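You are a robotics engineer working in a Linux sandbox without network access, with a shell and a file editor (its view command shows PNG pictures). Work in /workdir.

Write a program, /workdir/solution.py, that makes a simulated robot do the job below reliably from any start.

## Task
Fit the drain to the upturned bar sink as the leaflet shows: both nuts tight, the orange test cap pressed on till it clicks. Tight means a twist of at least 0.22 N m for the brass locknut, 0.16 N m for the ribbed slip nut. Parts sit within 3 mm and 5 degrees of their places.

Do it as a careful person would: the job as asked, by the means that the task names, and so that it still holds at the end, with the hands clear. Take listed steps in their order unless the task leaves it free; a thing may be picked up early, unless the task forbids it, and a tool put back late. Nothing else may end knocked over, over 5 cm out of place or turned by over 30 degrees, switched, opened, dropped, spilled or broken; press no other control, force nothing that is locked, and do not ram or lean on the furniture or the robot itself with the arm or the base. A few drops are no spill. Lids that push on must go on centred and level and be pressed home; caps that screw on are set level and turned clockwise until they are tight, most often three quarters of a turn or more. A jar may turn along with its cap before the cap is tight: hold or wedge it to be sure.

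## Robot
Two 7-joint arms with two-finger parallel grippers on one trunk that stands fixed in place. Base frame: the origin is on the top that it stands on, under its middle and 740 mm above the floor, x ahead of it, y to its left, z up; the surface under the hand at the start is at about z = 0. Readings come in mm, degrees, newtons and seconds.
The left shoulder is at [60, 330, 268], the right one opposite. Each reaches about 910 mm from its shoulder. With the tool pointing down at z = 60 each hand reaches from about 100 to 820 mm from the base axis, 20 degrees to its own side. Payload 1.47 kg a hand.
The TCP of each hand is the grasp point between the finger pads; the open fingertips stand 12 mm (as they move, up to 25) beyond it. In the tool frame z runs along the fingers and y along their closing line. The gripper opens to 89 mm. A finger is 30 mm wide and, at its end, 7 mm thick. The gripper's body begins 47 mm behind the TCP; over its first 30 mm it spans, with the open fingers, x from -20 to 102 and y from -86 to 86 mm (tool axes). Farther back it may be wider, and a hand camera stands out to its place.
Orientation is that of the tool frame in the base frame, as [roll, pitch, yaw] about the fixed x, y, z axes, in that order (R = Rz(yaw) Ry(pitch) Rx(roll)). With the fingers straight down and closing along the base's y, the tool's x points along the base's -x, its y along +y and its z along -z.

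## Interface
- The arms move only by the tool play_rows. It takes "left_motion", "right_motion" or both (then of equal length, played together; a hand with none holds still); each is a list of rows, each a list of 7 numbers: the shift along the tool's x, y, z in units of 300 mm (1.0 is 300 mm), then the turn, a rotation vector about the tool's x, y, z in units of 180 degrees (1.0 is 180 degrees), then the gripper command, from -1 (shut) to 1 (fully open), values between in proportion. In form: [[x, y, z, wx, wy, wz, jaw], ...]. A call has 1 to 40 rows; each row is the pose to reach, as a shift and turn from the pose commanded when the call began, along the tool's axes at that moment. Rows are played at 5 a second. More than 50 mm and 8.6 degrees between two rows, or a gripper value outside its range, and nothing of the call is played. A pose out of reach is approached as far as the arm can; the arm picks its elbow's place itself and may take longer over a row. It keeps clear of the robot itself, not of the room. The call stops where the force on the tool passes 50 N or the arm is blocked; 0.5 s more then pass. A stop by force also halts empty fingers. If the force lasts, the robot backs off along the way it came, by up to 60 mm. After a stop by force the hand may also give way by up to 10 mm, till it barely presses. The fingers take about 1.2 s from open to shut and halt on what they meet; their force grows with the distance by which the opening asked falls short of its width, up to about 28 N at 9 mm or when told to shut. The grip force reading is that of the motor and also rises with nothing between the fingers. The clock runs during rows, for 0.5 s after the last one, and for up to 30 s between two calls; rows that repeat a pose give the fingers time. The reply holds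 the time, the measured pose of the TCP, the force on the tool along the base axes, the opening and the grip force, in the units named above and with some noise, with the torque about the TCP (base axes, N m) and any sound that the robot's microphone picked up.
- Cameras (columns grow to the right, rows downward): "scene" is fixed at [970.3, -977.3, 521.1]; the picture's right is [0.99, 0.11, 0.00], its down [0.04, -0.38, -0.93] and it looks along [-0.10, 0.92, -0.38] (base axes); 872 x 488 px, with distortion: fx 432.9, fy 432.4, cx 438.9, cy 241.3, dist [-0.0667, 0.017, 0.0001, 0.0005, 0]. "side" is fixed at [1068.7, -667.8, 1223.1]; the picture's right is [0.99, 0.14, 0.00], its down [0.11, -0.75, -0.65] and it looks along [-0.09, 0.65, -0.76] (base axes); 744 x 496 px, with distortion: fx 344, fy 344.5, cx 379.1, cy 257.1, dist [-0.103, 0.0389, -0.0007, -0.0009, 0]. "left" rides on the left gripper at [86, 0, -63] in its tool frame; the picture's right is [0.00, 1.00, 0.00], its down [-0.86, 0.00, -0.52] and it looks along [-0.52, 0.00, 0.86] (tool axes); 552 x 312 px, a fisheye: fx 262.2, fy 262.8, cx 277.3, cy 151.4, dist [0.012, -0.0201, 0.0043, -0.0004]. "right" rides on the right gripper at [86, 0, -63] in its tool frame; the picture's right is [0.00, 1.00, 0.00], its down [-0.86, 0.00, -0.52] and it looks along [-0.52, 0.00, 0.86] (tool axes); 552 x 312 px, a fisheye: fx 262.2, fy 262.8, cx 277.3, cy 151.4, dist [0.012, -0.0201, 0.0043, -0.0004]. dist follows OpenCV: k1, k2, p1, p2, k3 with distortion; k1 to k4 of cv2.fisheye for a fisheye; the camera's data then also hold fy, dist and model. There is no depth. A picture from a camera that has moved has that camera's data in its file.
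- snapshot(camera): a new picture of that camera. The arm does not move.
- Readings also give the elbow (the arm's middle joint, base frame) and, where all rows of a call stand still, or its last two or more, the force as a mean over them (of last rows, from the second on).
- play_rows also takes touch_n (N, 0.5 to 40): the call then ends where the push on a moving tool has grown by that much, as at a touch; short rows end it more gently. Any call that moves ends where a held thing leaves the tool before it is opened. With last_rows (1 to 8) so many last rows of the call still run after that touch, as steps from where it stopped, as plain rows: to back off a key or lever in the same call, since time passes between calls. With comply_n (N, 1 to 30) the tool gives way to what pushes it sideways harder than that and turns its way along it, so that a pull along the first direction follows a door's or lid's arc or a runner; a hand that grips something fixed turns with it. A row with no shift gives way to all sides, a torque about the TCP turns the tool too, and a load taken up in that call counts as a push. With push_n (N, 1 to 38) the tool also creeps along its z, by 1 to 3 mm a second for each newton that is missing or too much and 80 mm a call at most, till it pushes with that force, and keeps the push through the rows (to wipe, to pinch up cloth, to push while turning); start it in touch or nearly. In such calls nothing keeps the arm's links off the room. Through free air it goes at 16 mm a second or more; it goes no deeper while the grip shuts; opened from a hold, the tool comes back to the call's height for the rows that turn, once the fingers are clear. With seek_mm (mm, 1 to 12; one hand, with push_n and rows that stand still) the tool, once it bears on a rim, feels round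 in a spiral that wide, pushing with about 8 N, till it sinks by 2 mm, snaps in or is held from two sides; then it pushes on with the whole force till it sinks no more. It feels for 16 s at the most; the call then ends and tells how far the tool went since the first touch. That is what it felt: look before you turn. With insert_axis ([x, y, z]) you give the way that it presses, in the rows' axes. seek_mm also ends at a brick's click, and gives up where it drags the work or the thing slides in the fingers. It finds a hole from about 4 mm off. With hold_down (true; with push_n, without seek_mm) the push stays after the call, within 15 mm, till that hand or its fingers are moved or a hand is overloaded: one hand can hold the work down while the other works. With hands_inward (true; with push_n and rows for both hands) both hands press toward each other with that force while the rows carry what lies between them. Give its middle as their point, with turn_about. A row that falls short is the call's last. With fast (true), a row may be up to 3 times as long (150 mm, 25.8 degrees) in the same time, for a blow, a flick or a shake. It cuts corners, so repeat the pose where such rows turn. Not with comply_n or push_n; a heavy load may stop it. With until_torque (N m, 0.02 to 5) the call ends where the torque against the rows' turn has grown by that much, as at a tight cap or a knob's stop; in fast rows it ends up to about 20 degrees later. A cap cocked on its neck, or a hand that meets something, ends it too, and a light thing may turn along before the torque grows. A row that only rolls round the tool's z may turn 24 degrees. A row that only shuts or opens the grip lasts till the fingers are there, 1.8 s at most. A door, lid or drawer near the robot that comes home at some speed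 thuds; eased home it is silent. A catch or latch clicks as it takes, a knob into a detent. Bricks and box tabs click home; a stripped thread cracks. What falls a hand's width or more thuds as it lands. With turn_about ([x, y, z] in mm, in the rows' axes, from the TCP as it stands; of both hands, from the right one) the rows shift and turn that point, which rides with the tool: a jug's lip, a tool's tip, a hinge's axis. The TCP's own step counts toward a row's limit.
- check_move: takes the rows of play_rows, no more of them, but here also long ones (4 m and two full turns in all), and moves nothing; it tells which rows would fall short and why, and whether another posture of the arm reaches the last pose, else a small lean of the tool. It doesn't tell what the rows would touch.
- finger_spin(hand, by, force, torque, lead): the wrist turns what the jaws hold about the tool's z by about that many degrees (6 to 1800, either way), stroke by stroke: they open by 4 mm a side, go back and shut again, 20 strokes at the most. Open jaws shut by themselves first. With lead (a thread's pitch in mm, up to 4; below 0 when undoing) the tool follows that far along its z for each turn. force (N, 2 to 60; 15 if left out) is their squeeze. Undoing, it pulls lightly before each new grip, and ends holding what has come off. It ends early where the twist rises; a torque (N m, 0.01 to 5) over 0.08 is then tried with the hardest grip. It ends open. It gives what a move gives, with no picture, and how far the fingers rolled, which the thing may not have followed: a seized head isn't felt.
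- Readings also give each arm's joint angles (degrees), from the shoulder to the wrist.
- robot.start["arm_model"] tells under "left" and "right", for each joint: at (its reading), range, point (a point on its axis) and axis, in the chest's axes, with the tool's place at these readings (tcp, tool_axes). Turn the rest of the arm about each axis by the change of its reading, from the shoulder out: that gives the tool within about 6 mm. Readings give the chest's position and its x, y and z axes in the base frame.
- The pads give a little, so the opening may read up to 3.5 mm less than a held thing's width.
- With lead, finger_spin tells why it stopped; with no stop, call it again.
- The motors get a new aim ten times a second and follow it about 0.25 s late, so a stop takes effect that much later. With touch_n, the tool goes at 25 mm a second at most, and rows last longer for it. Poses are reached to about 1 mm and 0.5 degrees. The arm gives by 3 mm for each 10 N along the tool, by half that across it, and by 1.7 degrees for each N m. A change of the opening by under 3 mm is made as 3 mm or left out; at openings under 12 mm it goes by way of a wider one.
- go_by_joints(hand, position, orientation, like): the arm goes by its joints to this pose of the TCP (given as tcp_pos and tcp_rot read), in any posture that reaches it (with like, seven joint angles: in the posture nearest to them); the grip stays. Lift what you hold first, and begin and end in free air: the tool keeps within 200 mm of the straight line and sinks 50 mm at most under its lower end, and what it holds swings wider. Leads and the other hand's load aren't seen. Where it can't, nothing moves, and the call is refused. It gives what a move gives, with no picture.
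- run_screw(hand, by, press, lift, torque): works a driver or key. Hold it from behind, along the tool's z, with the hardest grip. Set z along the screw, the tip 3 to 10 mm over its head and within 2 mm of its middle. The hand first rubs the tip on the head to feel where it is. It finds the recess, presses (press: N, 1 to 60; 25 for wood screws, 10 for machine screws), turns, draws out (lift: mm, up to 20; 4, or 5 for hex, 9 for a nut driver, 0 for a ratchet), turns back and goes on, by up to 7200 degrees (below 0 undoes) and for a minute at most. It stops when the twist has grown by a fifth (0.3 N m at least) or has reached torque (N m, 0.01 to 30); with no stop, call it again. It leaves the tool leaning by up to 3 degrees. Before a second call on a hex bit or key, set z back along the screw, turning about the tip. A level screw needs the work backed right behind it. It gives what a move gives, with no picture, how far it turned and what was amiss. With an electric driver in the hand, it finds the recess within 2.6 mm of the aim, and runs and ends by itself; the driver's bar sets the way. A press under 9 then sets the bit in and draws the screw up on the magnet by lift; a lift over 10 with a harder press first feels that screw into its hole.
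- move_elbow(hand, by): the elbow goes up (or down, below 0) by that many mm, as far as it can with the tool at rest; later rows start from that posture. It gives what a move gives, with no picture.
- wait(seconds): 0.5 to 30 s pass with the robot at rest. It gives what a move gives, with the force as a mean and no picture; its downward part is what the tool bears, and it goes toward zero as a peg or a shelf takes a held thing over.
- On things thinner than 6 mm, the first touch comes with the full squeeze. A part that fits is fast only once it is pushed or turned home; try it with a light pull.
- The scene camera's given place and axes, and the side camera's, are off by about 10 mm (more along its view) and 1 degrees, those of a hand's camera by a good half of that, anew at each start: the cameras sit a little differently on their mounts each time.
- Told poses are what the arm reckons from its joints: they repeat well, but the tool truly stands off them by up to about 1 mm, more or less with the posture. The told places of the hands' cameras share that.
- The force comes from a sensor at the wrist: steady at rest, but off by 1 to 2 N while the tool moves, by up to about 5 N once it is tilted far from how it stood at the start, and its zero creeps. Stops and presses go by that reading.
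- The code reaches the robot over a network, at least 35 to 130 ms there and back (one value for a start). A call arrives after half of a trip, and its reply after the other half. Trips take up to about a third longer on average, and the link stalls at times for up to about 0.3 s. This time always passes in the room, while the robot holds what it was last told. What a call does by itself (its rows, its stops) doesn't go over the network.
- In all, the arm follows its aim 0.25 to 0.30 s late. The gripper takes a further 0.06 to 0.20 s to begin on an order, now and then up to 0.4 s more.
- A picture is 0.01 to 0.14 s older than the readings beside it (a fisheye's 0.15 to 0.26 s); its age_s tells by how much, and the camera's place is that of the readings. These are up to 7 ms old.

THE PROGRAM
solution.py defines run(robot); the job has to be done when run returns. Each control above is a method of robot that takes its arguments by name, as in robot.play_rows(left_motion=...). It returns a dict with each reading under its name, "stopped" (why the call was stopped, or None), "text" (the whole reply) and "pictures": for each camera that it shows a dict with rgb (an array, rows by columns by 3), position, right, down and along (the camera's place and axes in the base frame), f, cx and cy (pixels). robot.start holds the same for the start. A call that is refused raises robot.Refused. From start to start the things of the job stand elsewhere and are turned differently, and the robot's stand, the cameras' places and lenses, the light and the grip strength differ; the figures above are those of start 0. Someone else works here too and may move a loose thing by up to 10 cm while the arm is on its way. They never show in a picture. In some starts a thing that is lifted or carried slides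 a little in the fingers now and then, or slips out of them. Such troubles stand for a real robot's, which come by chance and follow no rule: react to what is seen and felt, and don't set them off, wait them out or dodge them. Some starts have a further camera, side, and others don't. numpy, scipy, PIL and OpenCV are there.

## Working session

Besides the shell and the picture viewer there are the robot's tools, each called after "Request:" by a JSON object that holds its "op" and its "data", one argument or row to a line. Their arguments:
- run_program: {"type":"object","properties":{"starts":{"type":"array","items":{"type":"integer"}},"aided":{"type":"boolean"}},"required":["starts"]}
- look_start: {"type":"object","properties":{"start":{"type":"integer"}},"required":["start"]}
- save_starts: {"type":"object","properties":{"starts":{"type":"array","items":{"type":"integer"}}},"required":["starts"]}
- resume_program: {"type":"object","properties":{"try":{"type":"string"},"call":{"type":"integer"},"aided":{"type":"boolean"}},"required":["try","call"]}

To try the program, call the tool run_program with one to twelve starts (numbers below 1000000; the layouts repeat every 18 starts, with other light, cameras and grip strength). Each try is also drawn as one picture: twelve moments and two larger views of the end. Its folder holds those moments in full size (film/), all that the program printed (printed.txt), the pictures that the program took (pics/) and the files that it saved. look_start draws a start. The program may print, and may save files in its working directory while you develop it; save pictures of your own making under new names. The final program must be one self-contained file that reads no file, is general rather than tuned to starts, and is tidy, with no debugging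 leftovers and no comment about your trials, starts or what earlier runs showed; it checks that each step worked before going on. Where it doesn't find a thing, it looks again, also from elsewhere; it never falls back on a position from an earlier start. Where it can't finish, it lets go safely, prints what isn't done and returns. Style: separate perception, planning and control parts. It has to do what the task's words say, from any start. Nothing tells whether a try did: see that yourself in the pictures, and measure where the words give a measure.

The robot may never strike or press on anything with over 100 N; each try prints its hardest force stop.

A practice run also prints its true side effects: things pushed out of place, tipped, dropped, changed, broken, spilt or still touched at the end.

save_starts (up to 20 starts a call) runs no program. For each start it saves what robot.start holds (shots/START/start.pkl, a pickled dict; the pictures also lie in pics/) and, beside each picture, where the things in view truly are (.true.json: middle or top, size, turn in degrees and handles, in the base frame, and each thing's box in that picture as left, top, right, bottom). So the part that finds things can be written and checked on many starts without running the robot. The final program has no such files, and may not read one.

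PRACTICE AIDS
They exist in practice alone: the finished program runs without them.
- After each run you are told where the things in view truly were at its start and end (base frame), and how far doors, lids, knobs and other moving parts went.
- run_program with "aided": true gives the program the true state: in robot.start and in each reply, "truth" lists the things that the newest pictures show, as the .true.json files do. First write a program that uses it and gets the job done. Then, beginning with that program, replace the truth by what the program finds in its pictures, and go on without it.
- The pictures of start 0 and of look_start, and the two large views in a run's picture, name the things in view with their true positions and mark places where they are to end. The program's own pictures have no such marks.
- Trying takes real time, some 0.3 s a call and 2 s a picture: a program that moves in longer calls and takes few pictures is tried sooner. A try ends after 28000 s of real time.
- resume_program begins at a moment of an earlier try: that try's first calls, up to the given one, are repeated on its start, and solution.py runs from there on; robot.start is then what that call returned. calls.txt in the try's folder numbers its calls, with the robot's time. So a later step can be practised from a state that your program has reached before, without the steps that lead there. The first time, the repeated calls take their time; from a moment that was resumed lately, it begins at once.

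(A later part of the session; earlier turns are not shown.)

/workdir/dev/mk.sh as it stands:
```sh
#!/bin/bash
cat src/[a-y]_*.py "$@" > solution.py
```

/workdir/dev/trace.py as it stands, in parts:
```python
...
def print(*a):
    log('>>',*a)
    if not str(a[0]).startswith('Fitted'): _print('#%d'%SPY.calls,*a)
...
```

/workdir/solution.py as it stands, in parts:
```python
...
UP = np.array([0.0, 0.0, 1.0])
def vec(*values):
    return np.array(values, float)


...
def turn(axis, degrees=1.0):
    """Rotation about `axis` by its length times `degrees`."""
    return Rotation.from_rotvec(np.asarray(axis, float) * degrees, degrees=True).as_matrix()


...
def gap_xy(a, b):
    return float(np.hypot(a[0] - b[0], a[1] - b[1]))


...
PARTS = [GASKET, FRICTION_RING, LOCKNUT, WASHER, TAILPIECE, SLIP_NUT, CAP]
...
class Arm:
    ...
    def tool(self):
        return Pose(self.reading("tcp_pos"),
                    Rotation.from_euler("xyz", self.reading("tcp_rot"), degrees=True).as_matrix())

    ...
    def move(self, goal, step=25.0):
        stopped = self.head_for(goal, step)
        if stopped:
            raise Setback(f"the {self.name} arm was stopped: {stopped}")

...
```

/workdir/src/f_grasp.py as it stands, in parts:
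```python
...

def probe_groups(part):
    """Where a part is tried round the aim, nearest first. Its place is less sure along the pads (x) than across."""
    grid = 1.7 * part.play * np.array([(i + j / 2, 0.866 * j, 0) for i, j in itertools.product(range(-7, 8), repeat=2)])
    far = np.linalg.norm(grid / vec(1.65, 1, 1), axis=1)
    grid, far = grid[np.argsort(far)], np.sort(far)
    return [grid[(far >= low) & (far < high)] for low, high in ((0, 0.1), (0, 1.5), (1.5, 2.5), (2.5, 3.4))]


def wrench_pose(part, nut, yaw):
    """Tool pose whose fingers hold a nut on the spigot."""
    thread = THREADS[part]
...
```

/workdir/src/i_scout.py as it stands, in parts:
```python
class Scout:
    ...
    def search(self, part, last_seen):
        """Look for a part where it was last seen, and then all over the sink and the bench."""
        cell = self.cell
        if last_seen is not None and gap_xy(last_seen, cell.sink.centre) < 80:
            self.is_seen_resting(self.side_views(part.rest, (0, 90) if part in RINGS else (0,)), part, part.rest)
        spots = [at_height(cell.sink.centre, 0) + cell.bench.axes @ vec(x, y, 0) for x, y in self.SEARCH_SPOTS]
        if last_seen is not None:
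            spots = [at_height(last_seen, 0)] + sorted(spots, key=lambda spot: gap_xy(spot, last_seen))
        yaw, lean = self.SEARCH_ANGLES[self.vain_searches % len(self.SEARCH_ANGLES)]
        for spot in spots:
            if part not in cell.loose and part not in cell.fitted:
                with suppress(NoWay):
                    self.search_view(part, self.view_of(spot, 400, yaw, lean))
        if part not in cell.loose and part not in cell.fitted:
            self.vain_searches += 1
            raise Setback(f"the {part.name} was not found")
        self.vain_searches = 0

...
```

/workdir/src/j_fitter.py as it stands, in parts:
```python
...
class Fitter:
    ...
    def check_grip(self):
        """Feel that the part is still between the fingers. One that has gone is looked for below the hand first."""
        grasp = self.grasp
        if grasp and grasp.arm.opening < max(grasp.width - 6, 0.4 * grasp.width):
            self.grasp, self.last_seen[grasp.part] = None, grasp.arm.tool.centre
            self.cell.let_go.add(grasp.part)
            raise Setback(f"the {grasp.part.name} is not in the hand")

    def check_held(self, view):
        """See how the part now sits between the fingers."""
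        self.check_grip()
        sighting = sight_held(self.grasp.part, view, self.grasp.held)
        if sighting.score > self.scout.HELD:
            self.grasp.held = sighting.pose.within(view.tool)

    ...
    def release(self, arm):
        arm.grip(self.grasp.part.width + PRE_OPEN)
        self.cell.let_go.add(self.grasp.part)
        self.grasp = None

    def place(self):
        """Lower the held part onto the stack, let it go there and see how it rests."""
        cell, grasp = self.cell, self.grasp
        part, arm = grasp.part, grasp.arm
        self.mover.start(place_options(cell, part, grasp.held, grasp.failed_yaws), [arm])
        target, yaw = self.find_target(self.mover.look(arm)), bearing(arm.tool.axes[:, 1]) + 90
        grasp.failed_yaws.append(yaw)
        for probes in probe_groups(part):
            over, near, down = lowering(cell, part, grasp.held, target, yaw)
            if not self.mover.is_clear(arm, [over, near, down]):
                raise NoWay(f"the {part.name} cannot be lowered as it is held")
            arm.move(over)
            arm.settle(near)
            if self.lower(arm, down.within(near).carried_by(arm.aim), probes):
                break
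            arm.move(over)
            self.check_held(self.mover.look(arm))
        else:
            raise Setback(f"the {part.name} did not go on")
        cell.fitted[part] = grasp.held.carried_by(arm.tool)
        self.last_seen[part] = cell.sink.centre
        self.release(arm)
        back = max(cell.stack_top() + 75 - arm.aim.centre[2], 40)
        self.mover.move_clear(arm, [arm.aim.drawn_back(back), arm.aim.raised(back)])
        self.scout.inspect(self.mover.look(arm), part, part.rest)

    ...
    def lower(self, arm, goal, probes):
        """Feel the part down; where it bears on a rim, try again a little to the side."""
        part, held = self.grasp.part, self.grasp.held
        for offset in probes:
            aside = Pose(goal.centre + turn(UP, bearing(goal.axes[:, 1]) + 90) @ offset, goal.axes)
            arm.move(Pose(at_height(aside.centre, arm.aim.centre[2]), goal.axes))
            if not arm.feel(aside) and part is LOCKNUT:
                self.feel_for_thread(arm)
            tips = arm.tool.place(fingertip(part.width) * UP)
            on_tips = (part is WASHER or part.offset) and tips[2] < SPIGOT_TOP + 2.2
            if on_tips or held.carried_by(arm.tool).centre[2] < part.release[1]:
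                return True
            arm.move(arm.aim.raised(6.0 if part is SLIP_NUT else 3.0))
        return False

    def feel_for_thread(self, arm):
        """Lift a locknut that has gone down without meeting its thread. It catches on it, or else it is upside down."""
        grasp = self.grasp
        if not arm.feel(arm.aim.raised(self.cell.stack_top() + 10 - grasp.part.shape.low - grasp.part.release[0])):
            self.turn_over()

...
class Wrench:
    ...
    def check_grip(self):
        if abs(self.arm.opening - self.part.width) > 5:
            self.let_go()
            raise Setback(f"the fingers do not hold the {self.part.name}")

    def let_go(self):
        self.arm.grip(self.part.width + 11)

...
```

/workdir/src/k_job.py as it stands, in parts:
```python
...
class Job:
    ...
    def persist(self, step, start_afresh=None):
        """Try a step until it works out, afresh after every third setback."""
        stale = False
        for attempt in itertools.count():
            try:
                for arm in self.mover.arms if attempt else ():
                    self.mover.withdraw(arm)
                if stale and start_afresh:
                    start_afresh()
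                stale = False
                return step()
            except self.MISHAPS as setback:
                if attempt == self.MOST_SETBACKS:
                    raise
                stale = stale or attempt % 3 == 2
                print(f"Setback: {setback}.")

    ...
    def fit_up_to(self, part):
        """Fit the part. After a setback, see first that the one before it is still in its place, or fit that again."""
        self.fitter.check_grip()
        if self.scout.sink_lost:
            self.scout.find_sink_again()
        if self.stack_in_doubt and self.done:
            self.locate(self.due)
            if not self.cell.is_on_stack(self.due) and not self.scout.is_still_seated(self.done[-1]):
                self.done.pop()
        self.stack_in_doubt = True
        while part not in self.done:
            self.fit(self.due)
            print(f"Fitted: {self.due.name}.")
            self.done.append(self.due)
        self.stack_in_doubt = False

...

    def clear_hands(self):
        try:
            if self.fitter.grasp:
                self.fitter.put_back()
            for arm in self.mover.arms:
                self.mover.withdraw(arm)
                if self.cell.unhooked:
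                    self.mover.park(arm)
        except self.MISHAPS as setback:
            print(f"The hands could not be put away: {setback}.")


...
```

View /workdir/pics/m.png

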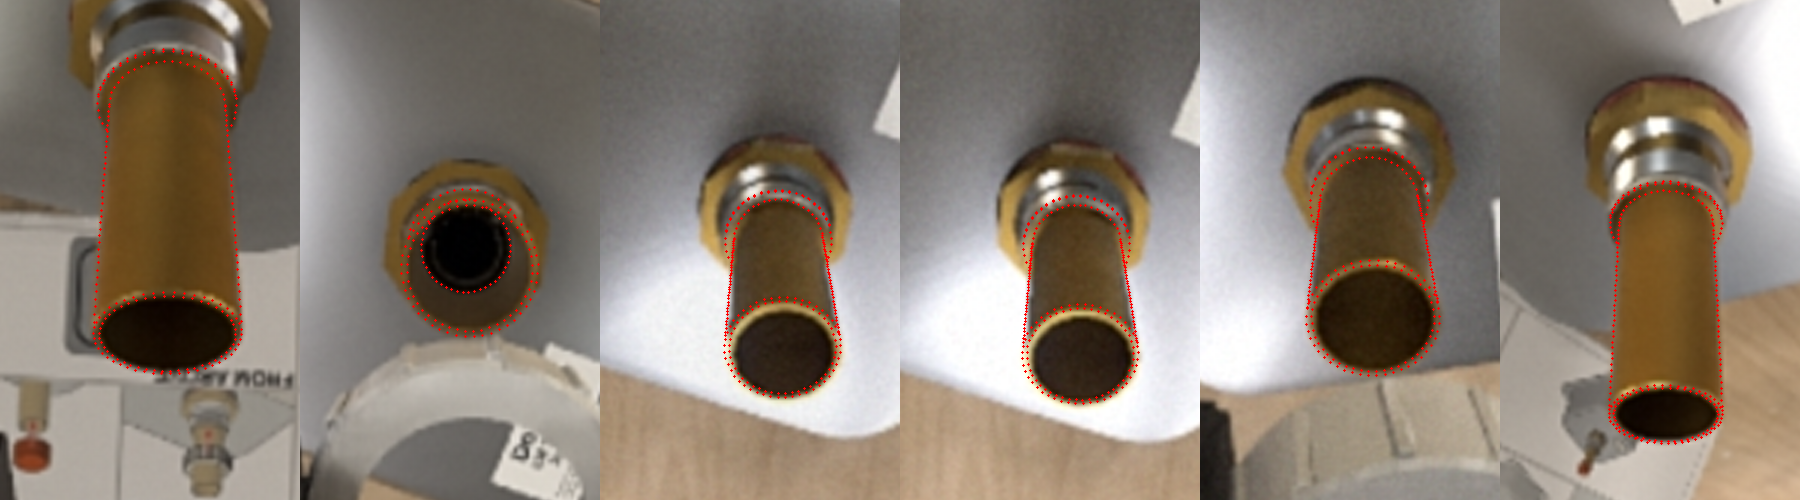

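```bash
cd /workdir; ls runs | grep -c '^0[7-9]'; cat runs/0[7-9]*/printed.txt | grep Setback | sed 's/^#[0-9]* //' | sed 's/: stopped.*//' | sort | uniq -c | sort -rn | head -50; grep -l "did not go on\|cannot be lowered" runs/0[6-9]*/printed.txt | tr '\n' ' '
```

```text
108
     32 Setback: the friction ring was not found.
     24 Setback: the tailpiece was not found.
     24 Setback: the fingers did not close on the friction ring.
     18 Setback: the left arm was stopped
     17 Setback: the right arm was stopped
     17 Setback: the locknut is no longer where it was.
     15 Setback: the slip nut is no longer where it was.
     13 Setback: the locknut did not take the thread.
     11 Setback: the locknut is not in the hand.
     10 Setback: the tailpiece is no longer where it was.
      9 Setback: a finger met something beside the friction ring.
      8 Setback: the tailpiece washer is no longer where it was.
      7 Setback: the tailpiece washer is not in the hand.
      6 Setback: the tailpiece washer was not found.
      6 Setback: the sink is no longer where it was.
      5 Setback: the tailpiece is not in the hand.
      5 Setback: the rubber gasket is hung up.
      4 Setback: the slip nut is not in the hand.
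      3 Setback: the test cap is no longer where it was.
      3 Setback: the friction ring is not in the hand.
      2 Setback: the test cap is not in the hand.
      2 Setback: the locknut is not seen in the same place twice.
      2 Setback: the friction ring is no longer where it was.
      2 Setback: the fingers did not close on the tailpiece washer.
      2 Setback: no safe way there was found.
      2 >> Setback: the right arm was stopped
      2 >> Setback: the friction ring is not in the hand.
      1 Setback: the tailpiece is hung up.
      1 Setback: the tailpiece did not go on.
      1 Setback: the slip nut is not seen on the spigot.
      1 Setback: the slip nut is hung up.
      1 Setback: the slip nut did not go on.
      1 Setback: the slip nut cannot be lowered as it is held.
      1 Setback: the fingers did not close on the rubber gasket.
      1 Setback: the fingers did not close on the locknut.
      1 Setback: a finger met something beside the slip nut.
      1 >> Setback: the friction ring is no longer where it was.
      1 >> Setback: no safe way there was found.
runs/061_start141/printed.txt runs/090_start230/printed.txt runs/090_start238/printed.txt 
```

```bash
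cd /workdir; for f in runs/0[6-8]*/log.txt; do python - "$f" <<'EOF'
import sys,re
L=open(sys.argv[1]).read().split('\n')
on=False;n=0;sw=None;out=[]
for l in L:
    if 'sight_held slip nut' in l:
        on=True; m=re.findall(r'ax(-?[\d.]+)',l); sw=m[-1]
    if on and ' feel ' in l: n+=1
    if on and ' lower True' in l: out.append((sw,n)); on=False;n=0
if out: print(sys.argv[1].split('/')[1][4:],out,end='; ')
EOF
done
```

```text
start132 [('-23.6', 4)]; start133 [('12.4', 1)]; start135 [('11.6', 1)]; start136 [('-12.0', 4)]; start137 [('-12.2', 1)]; start138 [('12.9', 1)]; start139 [('-12.1', 1)]; start140 [('22.8', 1)]; start141 [('11.4', 47)]; start142 [('-13.0', 2)]; start143 [('0.3', 1)]; start144 [('11.8', 1)]; start145 [('-11.7', 1)]; start146 [('23.4', 1)]; start149 [('-11.9', 1)]; start150 [('24.2', 25)]; start151 [('0.7', 1)]; start152 [('32.6', 1)]; start153 [('23.7', 3)]; start154 [('10.8', 2)]; start155 [('-12.6', 2)]; start156 [('-12.0', 1)]; start157 [('-12.2', 1)]; start158 [('22.5', 1)]; start159 [('-11.7', 1)]; start160 [('-11.9', 1)]; start161 [('-0.1', 1)]; start162 [('-12.3', 1)]; start163 [('-11.7', 1)]; start164 [('22.3', 1)]; start165 [('-23.5', 1)]; start166 [('32.8', 1)]; start167 [('11.2', 1)]; start168 [('-23.6', 1)]; start169 [('12.0', 1)]; start170 [('-1.2', 1)]; start171 [('-11.8', 2)]; start172 [('-12.0', 1)]; start173 [('-12.4', 4)]; start174 [('-11.9', 4)]; start175 [('-12.3', 1)]; start176 [('21.9', 2)]; start177 [('-12.3', 1)]; start178 [('-11.7', 1)]; start179 [('0.1', 1)]; start180 [('-12.2', 1)]; start182 [('12.1', 1)]; start183 [('24.6', 1)]; start184 [('-11.5', 1)]; start185 [('12.0', 1)]; start186 [('-23.8', 4)]; start187 [('-14.7', 2)]; start188 [('-0.1', 5)]; start189 [('11.9', 1)]; start190 [('12.0', 1)]; start191 [('-11.5',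 1)]; start110 [('22.3', 7)]; start196 [('-12.3', 1)]; start200 [('22.1', 1)]; 
```

```bash
cd /workdir; f=$(ls runs/0*_start150/log.txt | tail -1); awk '/sight_held slip nut/{on=1} on{print} /lower True/{if(on)exit}' $f | cut -c1-175; echo; f=$(ls runs/061_start141/log.txt); awk '/sight_held slip nut/{on=1} on{print} /lower True/{if(on)exit}' $f | cut -c1-175 | sed -n '1,22p;52,90p'
```

```text
#410 p41 584s sight_held slip nut from [-0.2 -0.  20.5] ax23.4 to [-0.6  0.5 21.8] t153.2 y-179 s=1.37 ax25.7 | err [-0.1  0.4  0.7] t0 
#422 p41 601s start left c6/0 q[-138  -34  141   64   37  109 -139] [489.9  47.5 189.1] t153.2 y-150 
#424 p42 602s sight_held slip nut from [-0.6  0.5 21.8] ax25.7 to [-0.4  0.5 21.6] t155.0 y-179 s=1.37 ax24.1 | err [-0.   0.4  0.7] t3 
#424 p42 602s sight_stack [481.3  43.  140. ] t0.0 y87 s=0.42| err [0.3 0.  0. ] t0 y83.0 
#431 p42 614s feel True left [487.8  46.6 231.1] F[ 0.  -0.5 -0.4] w50.7 short 43.7 
#432 p42 614s lower False 
#435 p43 617s sight_held slip nut from [-0.4  0.5 21.6] ax24.1 to [ 0.1  0.3 20.9] t154.8 y-179 s=1.43 ax24.3 | err [ 0.2  0.2 -0.4] t1 
#441 p43 626s feel True left [487.7  47.3 231.1] F[ 0.3 -0.6  0.5] w50.7 short 43.5 
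#444 p43 630s feel True left [488.6  48.5 231.2] F[ 0.1 -0.5  0.5] w50.7 short 43.6 
#447 p43 634s feel True left [487.   46.2 231.3] F[ 0.  -0.6  0.5] w50.7 short 43.7 
#450 p43 637s feel True left [488.9  46.5 231.4] F[ 0.  -0.3  0.5] w50.7 short 43.8 
#453 p43 641s feel True left [487.9  48.1 231.3] F[ 0.3 -0.3  0.8] w50.7 short 43.7 
#456 p43 645s feel True left [487.6  46.3 231.3] F[ 0.2 -0.1  0.8] w50.7 short 43.7 
#459 p43 648s feel True left [486.2  47.7 231.1] F[ 0.3 -0.2  0.5] w50.7 short 43.5 
#460 p43 649s lower False 
#463 p44 651s sight_held slip nut from [ 0.1  0.3 20.9] ax24.3 to [ 0.3  0.3 20.6] t154.9 y-179 s=1.42 ax24.2 | err [-0.1  0.5 -0.6] t0 
#467 p44 659s feel True left [490.   48.8 231.2] F[ 0.1 -0.1  0.1] w50.7 short 43.3 
#470 p44 663s feel True left [485.4  46.3 231.2] F[ 0.5 -0.2  0.6] w50.7 short 43.3 
#473 p44 667s feel True left [490.1  47.7 231.3] F[ 0.3 -0.4  0.5] w50.7 short 43.4 
#476 p44 670s feel True left [486.1  45.4 231.4] F[ 0.2 -0.1  0.3] w50.7 short 43.5 
#479 p44 674s feel True left [489.   49.6 231.2] F[ 0.5 -0.3  0.7] w50.7 short 43.3 
#482 p44 677s feel True left [485.2  47.4 231. ] F[ 0.4 -0.3  0.4] w50.7 short 43.1 
#485 p44 681s feel True left [488.7  45.9 230.7] F[ 0.5 -0.2 -0.3] w50.7 short 42.8 
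#488 p44 685s feel True left [486.7  49.4 231.9] F[-0.1 -0.3  0.3] w50.7 short 44.0 
#491 p44 688s feel True left [489.   49.4 231.8] F[ 0.3 -0.4 -0.3] w50.7 short 43.9 
#494 p44 692s feel True left [485.9  45.5 231.2] F[0.3 0.  0.8] w50.7 short 43.3 
#497 p44 696s feel True left [490.6  48.4 230.8] F[ 0.3 -0.3  0.3] w50.7 short 42.9 
#500 p44 699s feel True left [484.4  46.8 231.2] F[ 0.1 -0.2  0.9] w50.7 short 43.3 
#503 p44 703s feel True left [484.7  45.5 231.3] F[0.2 0.2 0.5] w50.7 short 43.4 
#506 p44 706s feel True left [490.9  49.7 231.2] F[ 0.  -0.3  0.5] w50.7 short 43.3 
#509 p44 710s feel True left [487.   50.3 231.2] F[ 0.4 -0.2  0.2] w50.7 short 43.3 
#512 p44 714s feel True left [488.1  45.4 231.3] F[ 0.  -0.5  0.5] w50.7 short 43.4 
#515 p44 724s feel False left [489.2  45.7 187.3] F[ 0.2 -0.5 -0.1] w50.7 short 1.1 
#515 p44 724s lower True 

#446 p46 677s sight_held slip nut from [-0.8 -0.  18.8] ax-12.1 to [-0.9  0.2 18.7] t167.2 y-87 s=1.63 ax-12.7 | err [ 1.6  0.8 -1. ] t0 
#452 p46 688s start left c3/0 q[-135  -20  166   78   11   94   31] [476.7  11.8 181. ] t167.2 y0 
#454 p47 690s sight_held slip nut from [-0.9  0.2 18.7] ax-12.7 to [-0.9  0.3 18.7] t167.0 y-87 s=1.51 ax-12.8 | err [ 0.8  0.7 -0.6] t1 
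#454 p47 690s sight_stack [472.   11.3 140. ] t0.0 y12 s=0.56| err [-0.  -1.7  0. ] t0 y-81.0 
#459 p47 699s feel True left [477.7  11.1 230.8] F[-0.4 -0.2  0.7] w49.2 short 49.3 
#460 p47 700s lower False 
#463 p48 702s sight_held slip nut from [-0.9  0.3 18.7] ax-12.8 to [-1.4  0.1 16.3] t168.4 y-87 s=1.55 ax-11.4 | err [-2.2  0.3  1. ] t1 
#470 p48 714s feel True left [477.   11.4 227.4] F[-0.4  0.5  0.8] w49.2 short 47.0 
#473 p48 717s feel True left [476.8  11.1 227.2] F[-0.2  0.   0.5] w49.2 short 46.8 
#476 p48 721s feel True left [479.1  11.1 227.6] F[-0.5 -0.3  0.4] w49.2 short 47.2 
#479 p48 725s feel True left [477.1  12.2 227.5] F[-0.5 -0.2  0.6] w49.2 short 47.1 
#482 p48 729s feel True left [476.8  10.5 227.4] F[-0.3  0.1  0.8] w49.2 short 47.0 
#485 p48 732s feel True left [479.   12.8 227.4] F[-0.4 -0.3  0.5] w49.2 short 47.0 
#488 p48 736s feel True left [479.   10.  227.4] F[-0.5 -0.1  0.7] w49.2 short 47.0 
#489 p48 737s lower False 
#492 p49 740s sight_held slip nut from [-1.4  0.1 16.3] ax-11.4 to [-1.3  0.1 16.4] t168.7 y-87 s=1.57 ax-11.2 | err [-2.2  0.   1. ] t1 
#499 p49 751s feel True left [473.9  10.4 226.9] F[-0.9 -0.3  0.2] w49.2 short 46.6 
#502 p49 755s feel True left [478.5  11.  227.1] F[-0.6  0.1  0.6] w49.2 short 46.8 
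#505 p49 759s feel True left [475.3  12.1 227.1] F[-0.4 -0.1  0.8] w49.2 short 46.8 
#508 p49 763s feel True left [478.4  12.4 227.3] F[-0.6  0.   0.7] w49.2 short 47.0 
#511 p49 767s feel True left [474.7   9.7 226.9] F[-0.6 -0.1  0.7] w49.2 short 46.6 
#514 p49 770s feel True left [478.1  10.2 227.2] F[-0.4 -0.1  0.6] w49.2 short 46.9 
#605 p50 888s feel True left [477.    7.8 227. ] F[-0.5  0.3  0.6] w49.2 short 46.9 
#608 p50 892s feel True left [477.9  14.1 227. ] F[-0.7  0.3  1.1] w49.2 short 46.9 
#611 p50 895s feel True left [475.6   8.  226.9] F[-0.6  0.2  0.8] w49.2 short 46.8 
#614 p50 899s feel True left [476.1  14.1 227. ] F[-1.   0.3  0.7] w49.2 short 46.9 
#615 p50 900s lower False 
#618 p51 902s sight_held slip nut from [-1.3 -0.  16.1] ax-11.1 to [-1.2 -0.1 16. ] t168.9 y-87 s=1.56 ax-11.0 | err [-1.4  0.4  0.5] t1 
#618 p51 902s >> Setback: the slip nut did not go on.
#622 p51 908s start left c3/0 q[-165  -34  141   93   26   73   16] [592.3 462.9  24.6] t168.9 y48 
#624 p51 913s feel True left [592.5 462.8  25.7] F[-0.4  0.1  0.4] w49.2 short 5.1 
#627 p51 917s park True right 
#630 p51 921s park True left 
#634 p51 928s start right c6/4 q[ 57   7 -11  76 -20  86  61] [488.3   6.9 463.1] t156.0 y-15 
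#640 p52 937s start right c3/0 q[ 53   6 -23  77  23  85 -59] [472.   28.2 463.1] t156.0 y90 
#642 p53 938s find_sink ([471.   11.5 140. ] t0.0 y9, 0.79) 
#645 p53 943s start right c2/0 q[45 17 -9 89  3 75 36] [504.   11.5 273.8] t180.0 y0 
#647 p54 944s sight_stack [471.4  11.  140. ] t0.0 y9 s=0.49| err [-0.6 -2.   0. ] t0 y-81.0 
#648 p54 947s start left c8/6 q[-158  -21  137   88   19   66  -24] [652.  461.3 298.3] t168.0 y0 
#651 p55 950s find_board ([463.1 330.1  -0. ] t0.0 y93, 0.67) 
#651 p55 950s note_loose  cap[368 393  14]1  nut[593 460  13]2 
#652 p55 955s start left c13/11 q[-151  -19  130  117   31   48  -66] [590.6 461.8  30.2] t169.9 y-27 
#655 p56 958s sight_again slip nut [591.1 460.9   9.1] t0.0 y-0 s=1.53| err [ 1.1 -1.1  0.1] t0 y93.0 
#655 p56 958s look_closer [591.1 460.9   9.1] t0.0 y-0 
#655 p56 958s nearby_grasp opt c12 [587.8 462.6  26.7] t168.0 y-27 
#661 p57 965s sight_again slip nut [590.9 460.8   9.1] t0.0 y-0 s=1.42| err [ 0.9 -1.2  0.1] t0 y93.0 
#661 p57 965s look_closer [591.  460.9   9.1] t0.0 y-0 
#661 p57 965s nearby_grasp opt c12 [587.7 462.6  26.7] t168.0 y-27 
#666 p57 974s feel False left [587.7 462.1  27. ] F[0.2 0.  0.1] w64.8 short 0.2 
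#671 p58 980s sight_held slip nut from [-0.2 -0.  18.2] ax11.8 to [-0.3  0.2 18.7] t168.3 y-28 s=1.54 ax11.6 | err [ 0.5  0.4 -0.1] t0 
#673 p58 985s park True right 
#678 p58 993s start left c3/0 q[-136  -24  164   72   12   95 -151] [474.9  10.9 180.4] t168.3 y180 
#680 p59 994s sight_held slip nut from [-0.3  0.2 18.7] ax11.6 to [-0.3  0.3 18.8] t168.5 y-28 s=1.51 ax11.4 | err [ 1.   0.2 -0.6] t0 
#680 p59 994s sight_stack [471.2  10.8 140. ] t0.0 y9 s=0.40| err [-0.8 -2.2  0. ] t0 y-81.0 
#686 p59 1011s feel False left [476.2  10.5 180.1] F[-0.1  0.1 -0.2] w50.7 short 0.3 
#686 p59 1011s lower True 
```

```bash
cd /workdir; sed -n '/^class Cell/,/^class Planner/p' src/e_plan.py src/d_kin.py | head -150; cat src/c_x_find.py | sed -n 75,137p; cat dev/rehearse2.py
```

```text
class Cell:
    """What has been seen of the workplace."""
    bench: Pose = None    # front left corner of the top; x points out at the front
    leaflet: Pose = None  # middle of its footprint; x points the way it faces
    sink: Pose = None     # middle of the spigot's top
    board: Pose = None    # middle of the footprint of the board with the two pegs
    loose: dict = field(default_factory=dict)
    fitted: dict = field(default_factory=dict)
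    let_go: set = field(default_factory=set)  # parts that have left a hand, and so may lie any way up
    unhooked: bool = False
    rail_passed: bool = False

    def stack(self):
        """The spigot and what is on it, as (shape, pose), lowest first."""
        return [(SPIGOT, self.sink)] + [(part.shape, pose) for part, pose in self.fitted.items()]

    def stack_top(self):
        return max(pose.centre[2] + shape.high for shape, pose in self.stack())

    def centre_on_stack(self, part, height):
        yaw = bearing(self.fitted.get(part, self.sink).axes[:, 0])
        self.fitted[part] = Pose(at_height(self.sink.centre, height), turn(UP, yaw))

    def is_on_stack(self, part):
        return part in self.fitted or (part in self.loose and gap_xy(self.loose[part].centre, self.sink.centre) < 30)

    def rests_well(self, part):
        """Whether the part lies level round the spigot, no higher than it does when let go there."""
        pose = self.fitted[part]
        is_low = part.seat - 4.5 < pose.centre[2] < part.rest + 2.8
        return is_low and pose.tilt < 6 and gap_xy(pose.centre, self.sink.centre) < 3

    def lies_on_top(self, part):
        """Whether a ring has not got round the spigot but lies on its top."""
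        pose = self.fitted[part]
        high_side = pose.centre[2] + part.shape.radius * np.hypot(*pose.axis[:2])
        return high_side > SPIGOT_TOP and gap_xy(pose.centre, self.sink.centre) > 3

    def is_seated(self, part):
        return self.rests_well(part) and self.fitted[part].centre[2] < part.seat + 2.8

    def rail(self, rise=0.0):
        """The rod that stands out from the stud behind the bench; with `rise`, also the air above it."""
        return Block(self.bench.place(vec(-700, -330, 458 + rise / 2)), vec(0, 190, rise / 2), self.bench.axes, 10.0)

    def room_blocks(self):
        blocks = [Block.capsule((-30, 0, 80), (-175, 0, 700), 32)]
        if self.bench is not None:
            stud = Block(self.bench.place(vec(-690, 342, 500)), vec(50, 490, 1000), self.bench.axes)
            lamp = Block(self.bench.place(vec(-1085, -328, 400)), vec(90, 120, 400), self.bench.axes)
            blocks += [self.rail(300.0 * self.rail_passed), stud, lamp]
        return blocks

    def leaflet_blocks(self):
        if self.leaflet is None:
            return [Block(vec(200, 15, 0), vec(100, 285, LEAFLET_HEIGHT + 5))]
        face, length = leaflet_face(self.leaflet), np.hypot(LEAFLET_FRONT - LEAFLET_BACK, LEAFLET_HEIGHT)
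        return [Block(face.place(vec(0, 0, length / 2)), vec(3, LEAFLET_HALF, length / 2), face.axes),
                Block(face.centre, vec(0, LEAFLET_HALF, 0), face.axes, 15.0),
                Block(self.leaflet.place(vec(-35, 0, 50)), vec(60, LEAFLET_HALF, 50), self.leaflet.axes)]

    def bowl(self, margin=0.0):
        half = vec(BOWL_HALF - 20, BOWL_HALF - 20, BOWL_TOP - 20)
        return Block(at_height(self.sink.centre, 0), half, self.sink.axes, 20.0 + margin)

    def screens(self):
        """The big things that hide the bench top."""
        return [self.rim(10), self.bowl(), *self.leaflet_blocks()]

    def solid_blocks(self, leaflet=True):
        """What the arms keep off at all times. The hand works close to bench and bowl, so these are drawn small."""
        work = [] if self.sink is None else [Block(vec(0, 0, -20), vec(2000, 2000, 10)), self.bowl(-10)]
        return self.room_blocks() + work + (self.leaflet_blocks() if leaflet else [])

    def part_blocks(self, but=None):
        pegs = [] if self.board is None else [Block(self.board.place(peg), PEG_HALF, cylinder=True) for peg in PEGS]
        return pegs + [part.shape.bounds(pose) for part, pose in self.loose.items() if part != but]

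    def board_blocks(self):
        return [] if self.board is None else [Block(self.board.centre, BOARD_HALF, self.board.axes)]

    def beyond_board(self, point):
        """The level step from the nearest point of the board to this one."""
        if self.board is None:
            return np.zeros(3)
        local = self.board.local(at_height(point, 0))
        return self.board.axes @ (local - np.clip(local, -BOARD_HALF, BOARD_HALF))

    def tops(self):
        """The bench and the board on it, which loose parts lie on."""
        return [Block(vec(0, 0, -50), vec(2000, 2000, 50)), *self.board_blocks()]

    def rim(self, height):
        return Block(at_height(self.sink.centre, 0), vec(RIM_HALF, RIM_HALF, height), self.sink.axes)

    def is_free(self, points, margin):
        """Whether the points lie on the bare bench top, this far from its edges and from all that stands on it."""
        local = self.bench.local(points)[..., :2]
        on_bench = np.all((local < -2 * margin) & (local > 2 * margin - vec(BENCH_DEPTH, BENCH_WIDTH)))
        blocks = [self.rim(BOWL_TOP), *self.board_blocks(), *self.part_blocks(), *self.leaflet_blocks()]
        return on_bench and all(block.distance(points).min() > margin for block in blocks)

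    def move_sink(self, pose):
        self.fitted = {part: at.within(self.sink).carried_by(pose) for part, at in self.fitted.items()}
        self.sink = pose

    def air_blocks(self):
        """What is kept clear of on the way from one place to another."""
        if self.sink is None:
            return [Block(np.zeros(3), vec(2000, 2000, 150))]
        column = Block.capsule(at_height(self.sink.centre, 0), at_height(self.sink.centre, self.stack_top() - 20), 30)
        return [Block(np.zeros(3), vec(2000, 2000, 45)), self.bowl(15), column] + self.part_blocks()


def hand_gap(tool, opening, blocks):
    """Smallest gap between the hand, with the fingers this far open, and the blocks."""
    centres, radii = finger_balls(opening)
    for a, b, radius in HAND_CAPSULES:
        balls = balls_along(a, b, radius)
        centres, radii = np.vstack([centres, balls]), np.append(radii, [radius] * len(balls))
    return min((block.distance(tool.place(centres)) - radii).min() for block in blocks)


@dataclass
class Option:
    """One way to do a step: the first pose is reached through free air, the others by straight moves."""
    cost: float
    poses: list
    scope: float = 0.0  # of a grasp: mm that the hand may stop short; of a wrench: degrees in a stroke


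@dataclass
class Plan:
    cost: float
    arm: object
    posture: np.ndarray
    option: Option


def surcharged(plans, surcharge):
    """Reorders plans that come best first, by what each makes the following step cost; endless costs drop out."""
    waiting = []
    for plan in plans:
        while waiting and waiting[-1].cost <= plan.cost:
            yield waiting.pop()
        plan.cost += surcharge(plan.arm, plan.option)
        waiting = sorted(waiting + [plan] * bool(plan.cost < np.inf), key=lambda plan: -plan.cost)
    yield from reversed(waiting)


    grid = step * np.arange(-int(radius / step), int(radius / step) + 1)
    return np.array([(x, y, 0) for x in grid for y in grid if np.hypot(x, y) <= radius])


def resting_axes(part, any_way):
    """Ways in which a part may lie; with `any_way`, also those that only a fall would leave it in."""
    tilts = [(0, 1)] + ([(92, 24)] if part is TAILPIECE else [] if part in RINGS else [(20, 6)])
    if any_way and part is not TAILPIECE:
        tilts += [(20, 6), (45, 10)] if part in RINGS else [(45, 10)] if part is WASHER else [(180, 1), (90, 12)]
    spins = (0, 15, 30) if part.shape.flats else (0,)
    return [turn(heading(360 * i / count), tilt) @ turn(UP, spin)
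            for tilt, count in tilts for i in range(count) for spin in spins]


def colour_spots(part, view, colours, level, count=4):
    """Pixels at the middles of the patches that have the part's colour and about its size."""
    size = part.shape.radius * view.focal[0] / (view.frame.centre[2] - level)
    blurred = cv2.GaussianBlur(colours, (0, 0), 0.7 * size)
    rows, columns = np.nonzero((blurred == ndimage.maximum_filter(blurred, int(2 * size) + 1)) & (blurred > 0.04))
    return np.column_stack([columns, rows])[np.argsort(-blurred[rows, columns])[:count]].astype(float)


def sight_at(part, view, colours, pixel, levels, any_way=False):
    """The part's likeliest pose near a pixel, resting on one of the levels."""
    shape, found = part.shape, []
    for level, axes in itertools.product(levels, resting_axes(part, any_way)):
        centre = view.ground(pixel, level - shape.lowest(Pose(np.zeros(3), axes)))
        step = max(np.linalg.norm(centre - view.frame.centre) / view.focal[0], 1.5)
        edge_on = abs(unit(centre - view.frame.centre) @ axes[:, 2]) < 0.4  # it would then match any straight line
        if not edge_on or axes[2, 2] > 0.99 or part is TAILPIECE:
            found.append(best_move(shape, Pose(centre, axes), view, colours, disc(shape.radius + 4, step)))
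    found = sorted(found, key=lambda sighting: -sighting.score)[:4]
    tilt = 2 if part in RINGS and not any_way else 8
    poses = [sighting.pose for sighting in found]
    if 60 < poses[0].tilt < 120:
        poses.append(poses[0].reversed())
    fitted = [fit(shape, pose, [view], (6, 6, 3, tilt, tilt, 10), reaches=(3, 2, 2, 1.5)) for pose in poses]
    return max((judge(shape, pose, view, colours) for pose in fitted), key=lambda sighting: sighting.score)


def sight_loose(part, view, cell, any_way=False):
    """Sightings of a part that lies on the bench."""
    ground = view.ground(view.coarse_pixels(), 10.0)
    local = cell.bench.local(ground)
    bare = np.all((local[..., :2] < 0) & (local[..., :2] > -vec(BENCH_DEPTH, BENCH_WIDTH)), axis=-1)
    for block in cell.screens():
        bare &= ~block.hides(ground, view.frame.centre)
    bare = view.full_size(bare) & view.open_pixels
    colours = colour_map(view, part.colour, local_wood(view, bare)) * bare
    levels = ((RAIL_TOP, 4.0) if any_way else (RAIL_TOP,)) if part in RINGS else (4.0,)
    return [sight_at(part, view, colours, pixel, levels, any_way) for pixel in colour_spots(part, view, colours, 0.0)]


def sight_on_sink(part, view, cell):
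    """Sightings of a part that has fallen on the bowl or on the rim round it. Steel glints, so they count for less."""
    colours, found = steel_map(view, part) * view.open_pixels, []
    for level, half in ((BOWL_TOP, BOWL_HALF), (2.0, RIM_HALF + 10)):
        ground = view.ground(view.coarse_pixels(), level + 5)
        inside = np.all(np.abs(cell.sink.local(ground)[..., :2]) < half, axis=-1)
        inside &= ~(SPIGOT.bounds(cell.sink) if level == BOWL_TOP else cell.bowl(-8)).hides(ground, view.frame.centre)
        spots = colour_spots(part, view, colours * view.full_size(inside), level, count=7)
        found += [sight_at(part, view, colours, pixel, (level,), any_way=True) for pixel in spots]
    return [Sighting(seen.pose, seen.score - 0.1) for seen in found if gap_xy(seen.pose.centre, cell.sink.centre) > 12]

NORMAL_RUN=Job.run

# ---- practice only: let go of each part somewhere on its way, to rehearse the recovery
ONLY=globals().get('ONLY') or PARTS
def where(job,part):
    t=SPY.T.get(NAMES[part]); c=vec(*t['centre']); l=job.cell.sink.local(c)
    return '%s t%s wall%.0f'%(c.astype(int),t['tilt'],np.abs(l[:2]).max()-BOWL_HALF)
def rehearse(job,part):
    f,cell,m=job.fitter,job.cell,job.mover; rng=np.random.default_rng(int(abs(cell.sink.centre[0])*1000)+SPY.calls)
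    def get():
        f.check_grip()
        if job.scout.sink_lost: job.scout.find_sink_again()
        if not (f.grasp or part in cell.loose or part in cell.fitted): job.scout.search(part,f.last_seen.get(part))
        if part not in cell.fitted: job.fetch(part)
    job.done[:]=PARTS[:PARTS.index(part)]; job.persist(get,job.start_afresh); g=f.grasp; arm=g.arm
    plan=next(m.planner.plans(place_options(cell,part,g.held),[arm])); m.make_room(plan)
    route=evenly_spaced([arm.posture]+list(m.planner.route(arm,plan.posture)),21); k=rng.integers(1,21)
    for q in route[k%4 or 4:k+1:4]: arm.go_by_joints(q)
    at=arm.tool.centre; arm.grip(g.part.width+12); arm.rest(3.0); arm.grip(0.0); m.look(arm); n=SPY.calls; p0=SPY.n
    SPY.r.snapshot; r=SPY.r.snapshot(camera='scene'); SPY.T.update({t['name']:t for t in r.get('truth',[]) or []})
    first=where(job,part); log('DROPPED',part.name,at,first); said=[]
    G['print']=lambda *a:(log('>>',*a),said.append(str(a[0])[9:].replace(part.name,'P')[:44]))
    try: job.persist(get,job.start_afresh); res='on spigot' if part in cell.fitted else 'OK tilt %s/%.0f'%(SPY.T[NAMES[part]]['tilt'],f.grasp.held.carried_by(f.grasp.arm.tool).tilt)
    except job.MISHAPS as e: res='FAIL '+str(e)[:40]+' now '+where(job,part)
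    _print(part.name[-7:],'p%d'%p0,'k%d z%.0f ->'%(k,at[2]),first,res,sorted(set(said[1:])) if 'FAIL' in res else len(said)-1)
    G['print']=lambda *a:log('>>',*a)
    if f.grasp: f.set_down(lay_down_options(cell,f.grasp.part,f.grasp.held,f.grasp.origin))
def run_(job):
    job.MOST_SETBACKS=5; G['print']=lambda *a:log('>>',*a)
    job.persist(job.scout.survey); job.persist(job.mover.unhook,job.scout.survey); job.persist(job.scout.calibrate_left,job.scout.survey)
    for part in ONLY:
        try: rehearse(job,part)
        except job.MISHAPS as e: _print('rehearsal broke',part.name,e); job.clear_hands()

def run2(job):
    c=SPY.T['upturned bar sink']['centre']
    if (round(c[0]),round(c[1])) in ((490,89),(493,123)): return NORMAL_RUN(job)
    job.MOST_SETBACKS=6; say=print
    job.persist(job.scout.survey); job.persist(job.mover.unhook,job.scout.survey); job.persist(job.scout.calibrate_left,job.scout.survey)
    job.persist(lambda: job.fit_up_to(GASKET),job.start_afresh)
    for _ in range(2):
        try: rehearse(job,FRICTION_RING)
        except job.MISHAPS as e: _print('rehearsal broke',e); job.clear_hands()
    G['print']=say; job.MOST_SETBACKS=10
    try:
        job.persist(lambda: job.fit_up_to(FRICTION_RING),job.start_afresh)
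        f=job.fitter
        def invert():
            f.check_grip(); job.locate(LOCKNUT)
            if not f.grasp: job.fetch(LOCKNUT)
            f.grasp.held=f.grasp.held.turned_over(); f.hand_over()
        job.persist(invert); _print('inverted')
        job.persist(lambda: job.fit_up_to(LOCKNUT),job.start_afresh)
    except job.MISHAPS as e: _print('STOP',e)
    job.clear_hands()
Job.run=run2
```

```bash
cd /workdir; cat dev/ed.py; cp -r src dev/bak/src_ctx18a; python - <<'EOF'
import sys; sys.path.insert(0,'dev')
def sub(f,a,b):
    s=open('src/'+f).read(); assert s.count(a)==1,(f,a,s.count(a)); open('src/'+f,'w').write(s.replace(a,b))
sub('j_fitter.py','''        """Feel that the part is still between the fingers. One that has gone is looked for below the hand first."""
        grasp = self.grasp
        if grasp and grasp.arm.opening < max(grasp.width - 6, 0.4 * grasp.width):
            self.grasp, self.last_seen[grasp.part] = None, grasp.arm.tool.centre
            self.cell.let_go.add(grasp.part)
            raise''','''        """Feel that the part is still between the fingers. If not, they let go of what they may have shut on instead."""
        grasp = self.grasp
        if grasp and grasp.arm.opening < max(grasp.width - 6, 0.4 * grasp.width):
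            self.last_seen[grasp.part] = grasp.arm.tool.centre
            self.release(grasp.arm)
            raise''')
sub('j_fitter.py','''                break
            arm.move(over)
            self.check_held''','''                break
            self.check_grip()
            arm.move(over)
            self.check_held''')
sub('j_fitter.py','''                self.feel_for_thread(arm)
            tips''','''                self.feel_for_thread(arm)
            self.check_grip()
            tips''')
sub('k_job.py','''                for arm in self.mover.arms if attempt else ():''','''                self.fitter.check_grip()
                for arm in self.mover.arms if attempt else ():''')
sub('k_job.py','''        self.fitter.check_grip()
        if self.scout.sink_lost:''','''        if self.scout.sink_lost:''')
sub('k_job.py','''    def clear_hands(self):
        try:''','''    def clear_hands(self):
        with suppress(Setback):
            self.fitter.check_grip()
        try:''')
sub('i_scout.py','''        if last_seen is not None and gap_xy(last_seen, cell.sink.centre) < 80:''','''        if self.vain_searches or (last_seen is not None and gap_xy(last_seen, cell.sink.centre) < 80):''')
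sub('f_grasp.py','''    grid, far = grid[np.argsort(far)], np.sort(far)
    return [grid[(far >= low) & (far < high)] for low, high in ((0, 0.1), (0, 1.5), (1.5, 2.5), (2.5, 3.4))]''','''XXX''')
s=open('src/f_grasp.py').read()
i=s.index('def probe_groups'); j=s.index('XXX')+3
s=s[:i]+'''def probe_groups(part):
    """Where a part is tried round the aim: in ever wider patterns, each from the middle and between the one before.

    Its place is less sure along the pads (x) than across them.
    """
    grid = 1.7 * part.play * np.array([(i + j / 2, 0.866 * j, 0) for i, j in itertools.product(range(-7, 8), repeat=2)])
    for reach, angle in ((0.1, 0), (1.5, 0), (2.5, 30), (3.4, 10)):
        points = grid @ turn(UP, angle).T
        far = np.linalg.norm(points / vec(1.65, 1, 1), axis=1)
        yield points[np.argsort(far)][:np.sum(far < reach)]'''+s[j:]
open('src/f_grasp.py','w').write(s)
EOF
dev/mk.sh; python -c "
from solution import *
for p in PARTS: print(p.name,[len(g) for g in probe_groups(p)])"; cat dev/lib.py 2>/dev/null | head -40; ls dev
```

```text
def _p(f): return '/workdir/'+(f if '/' in f else 'src/'+f+'.py')
def sub(f,*pairs):
    f=_p(f); s=open(f).read()
    for a,b in zip(pairs[::2],pairs[1::2]):
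        assert s.count(a)==1,(f,a,s.count(a)); s=s.replace(a,b)
    open(f,'w').write(s)
def cut(f,a,b,new):
    f=_p(f); s=open(f).read(); assert s.count(a)==1,(a,s.count(a)); i=s.index(a); j=s.index(b,i+1) if b else len(s); open(f,'w').write(s[:i]+new+s[j:])
rubber gasket [1, 3, 9, 13]
friction ring [1, 7, 21, 43]
locknut [1, 7, 21, 43]
tailpiece washer [1, 3, 9, 15]
tailpiece [1, 3, 9, 13]
slip nut [1, 7, 21, 43]
test cap [1, 7, 21, 43]
import sys,pickle,glob,json,time
sys.path.insert(0,'/workdir/dev')
for f in sorted(glob.glob('/workdir/src/[a-y]_*.py')): exec(compile(open(f).read(),f,'exec'))
from cam import start,truth
np.set_printoptions(precision=2,suppress=True,linewidth=200)
def rpy(r): return Rotation.from_euler('xyz', r, degrees=True).as_matrix()
def load(f,hand=None):
    d=pickle.load(open(f,'rb')); r=d['read']; hand=hand or f.split('_')[-1][:-4]
    other='left' if hand=='right' else 'right'
    v=View(d['pic'],Pose(vec(*r[hand+'_tcp_pos']),rpy(r[hand+'_tcp_rot'])),r[hand+'_width'],Kinematics(r,other).blocks(vec(*r[other+'_joint angles']),0) if 'arm_model' in r else ())
    v.tag=d.get('tag'); v.read=r
    v.truth={t['name']:t for t in r.get('truth',[])}
    return v
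def draw(view,items,size=150,scale=3,at=None,text=None):
    c=view.project(items[0][1].centre if at is None else at).round().astype(int); h=size//2
    im=cv2.copyMakeBorder(view.image.astype(np.uint8),400,400,400,400,0)[c[1]+400-h:c[1]+400+h,c[0]+400-h:c[0]+400+h]
    im=cv2.resize(im,None,fx=scale,fy=scale,interpolation=cv2.INTER_CUBIC)
    for k,(sh,po) in enumerate(items):
        o=Outline(sh,po,view,[it for j,it in enumerate(items) if j!=k])
        for p,ou in zip(o.pixels,o.outer):
            q=(p-c+h+0.5)*scale-0.5; cv2.circle(im,tuple(int(round(x*4)) for x in q),4,(0,255,0) if ou else (0,255,255),-1,cv2.LINE_AA,2)
    im=im[::-1,::-1].copy()
    if text: cv2.putText(im,text,(3,12),0,0.42,(255,255,0),1)
    return im
def sheet(ims,cols,out='/workdir/pics/m.png'):
    ims=list(ims)
    while len(ims)%cols: ims.append(ims[0]*0)
    cv2.imwrite(out,np.vstack([np.hstack(ims[i:i+cols]) for i in range(0,len(ims),cols)])[...,::-1])
def fit_profile(make,vals,items,its=5,others=()):
    """items: list of (pose,views,slack); fits profile values jointly with the poses"""
    vals=np.array(vals,float); items=[list(i) for i in items]
    for it in range(its):
        sh=make(*vals); rows=[];rhs=[];W=[]; n=len(vals); N=n+6*len(items); P=np.zeros(N); P[:n]=0.3
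        for k,I in enumerate(items):
            I[0]=fit(sh,I[0],I[1],I[2],others,reaches=(2,1.5)); P[n+6*k:n+6*k+6]=np.array(I[2],float)**-2
            for v in I[1]:
                o=Outline(sh,I[0],v,others)
                if len(o.points)<9: continue
                off,w=o.nearest_edges(2 if it<2 else 1.5); J=np.zeros((len(off),N))
                r=np.hypot(o.points[:,0],o.points[:,1]); 
aid.py
aid2.py
arm.py
b1.py
b2.py
b3.py
b4.py
b5.py
b6.py
b7.py
b8.py
ba.py
bak
base.py
calls.py
cam.py
carry.py
cont.py
cont.sh
crop.py
drops.py
ed.py
exp.sh
f1.py
f2.py
f3.py
f4.py
f5.py
f6.py
f7.py
fake.py
g1.py
g2.py
g3.py
g4.py
g5.py
g6.py
g7.py
g8.py
gbj.py
get.py
h1.py
h2.py
h230.py
h230b.py
h230c.py
h3.py
h4.py
h5.py
h6.py
h7.py
lib.py
m230.pkl
mk.sh
mont.py
mount_l0.npy
mount_r0.npy
mounts.pkl
mp.py
mq.py
opt.py
ov_arm.py
pm.py
raw.py
rehearse2.py
rehearse3.py
res.py
slides.py
sum.py
t1.py
t2.py
t3.py
t4.py
trace.py
v.py
v1.py
v2.py
wrapl.py
x1.py
x2.py
x3.py
x4.py
x5.py
x5lib.py
x6.py
x7.py
x8.py
x9.py
```

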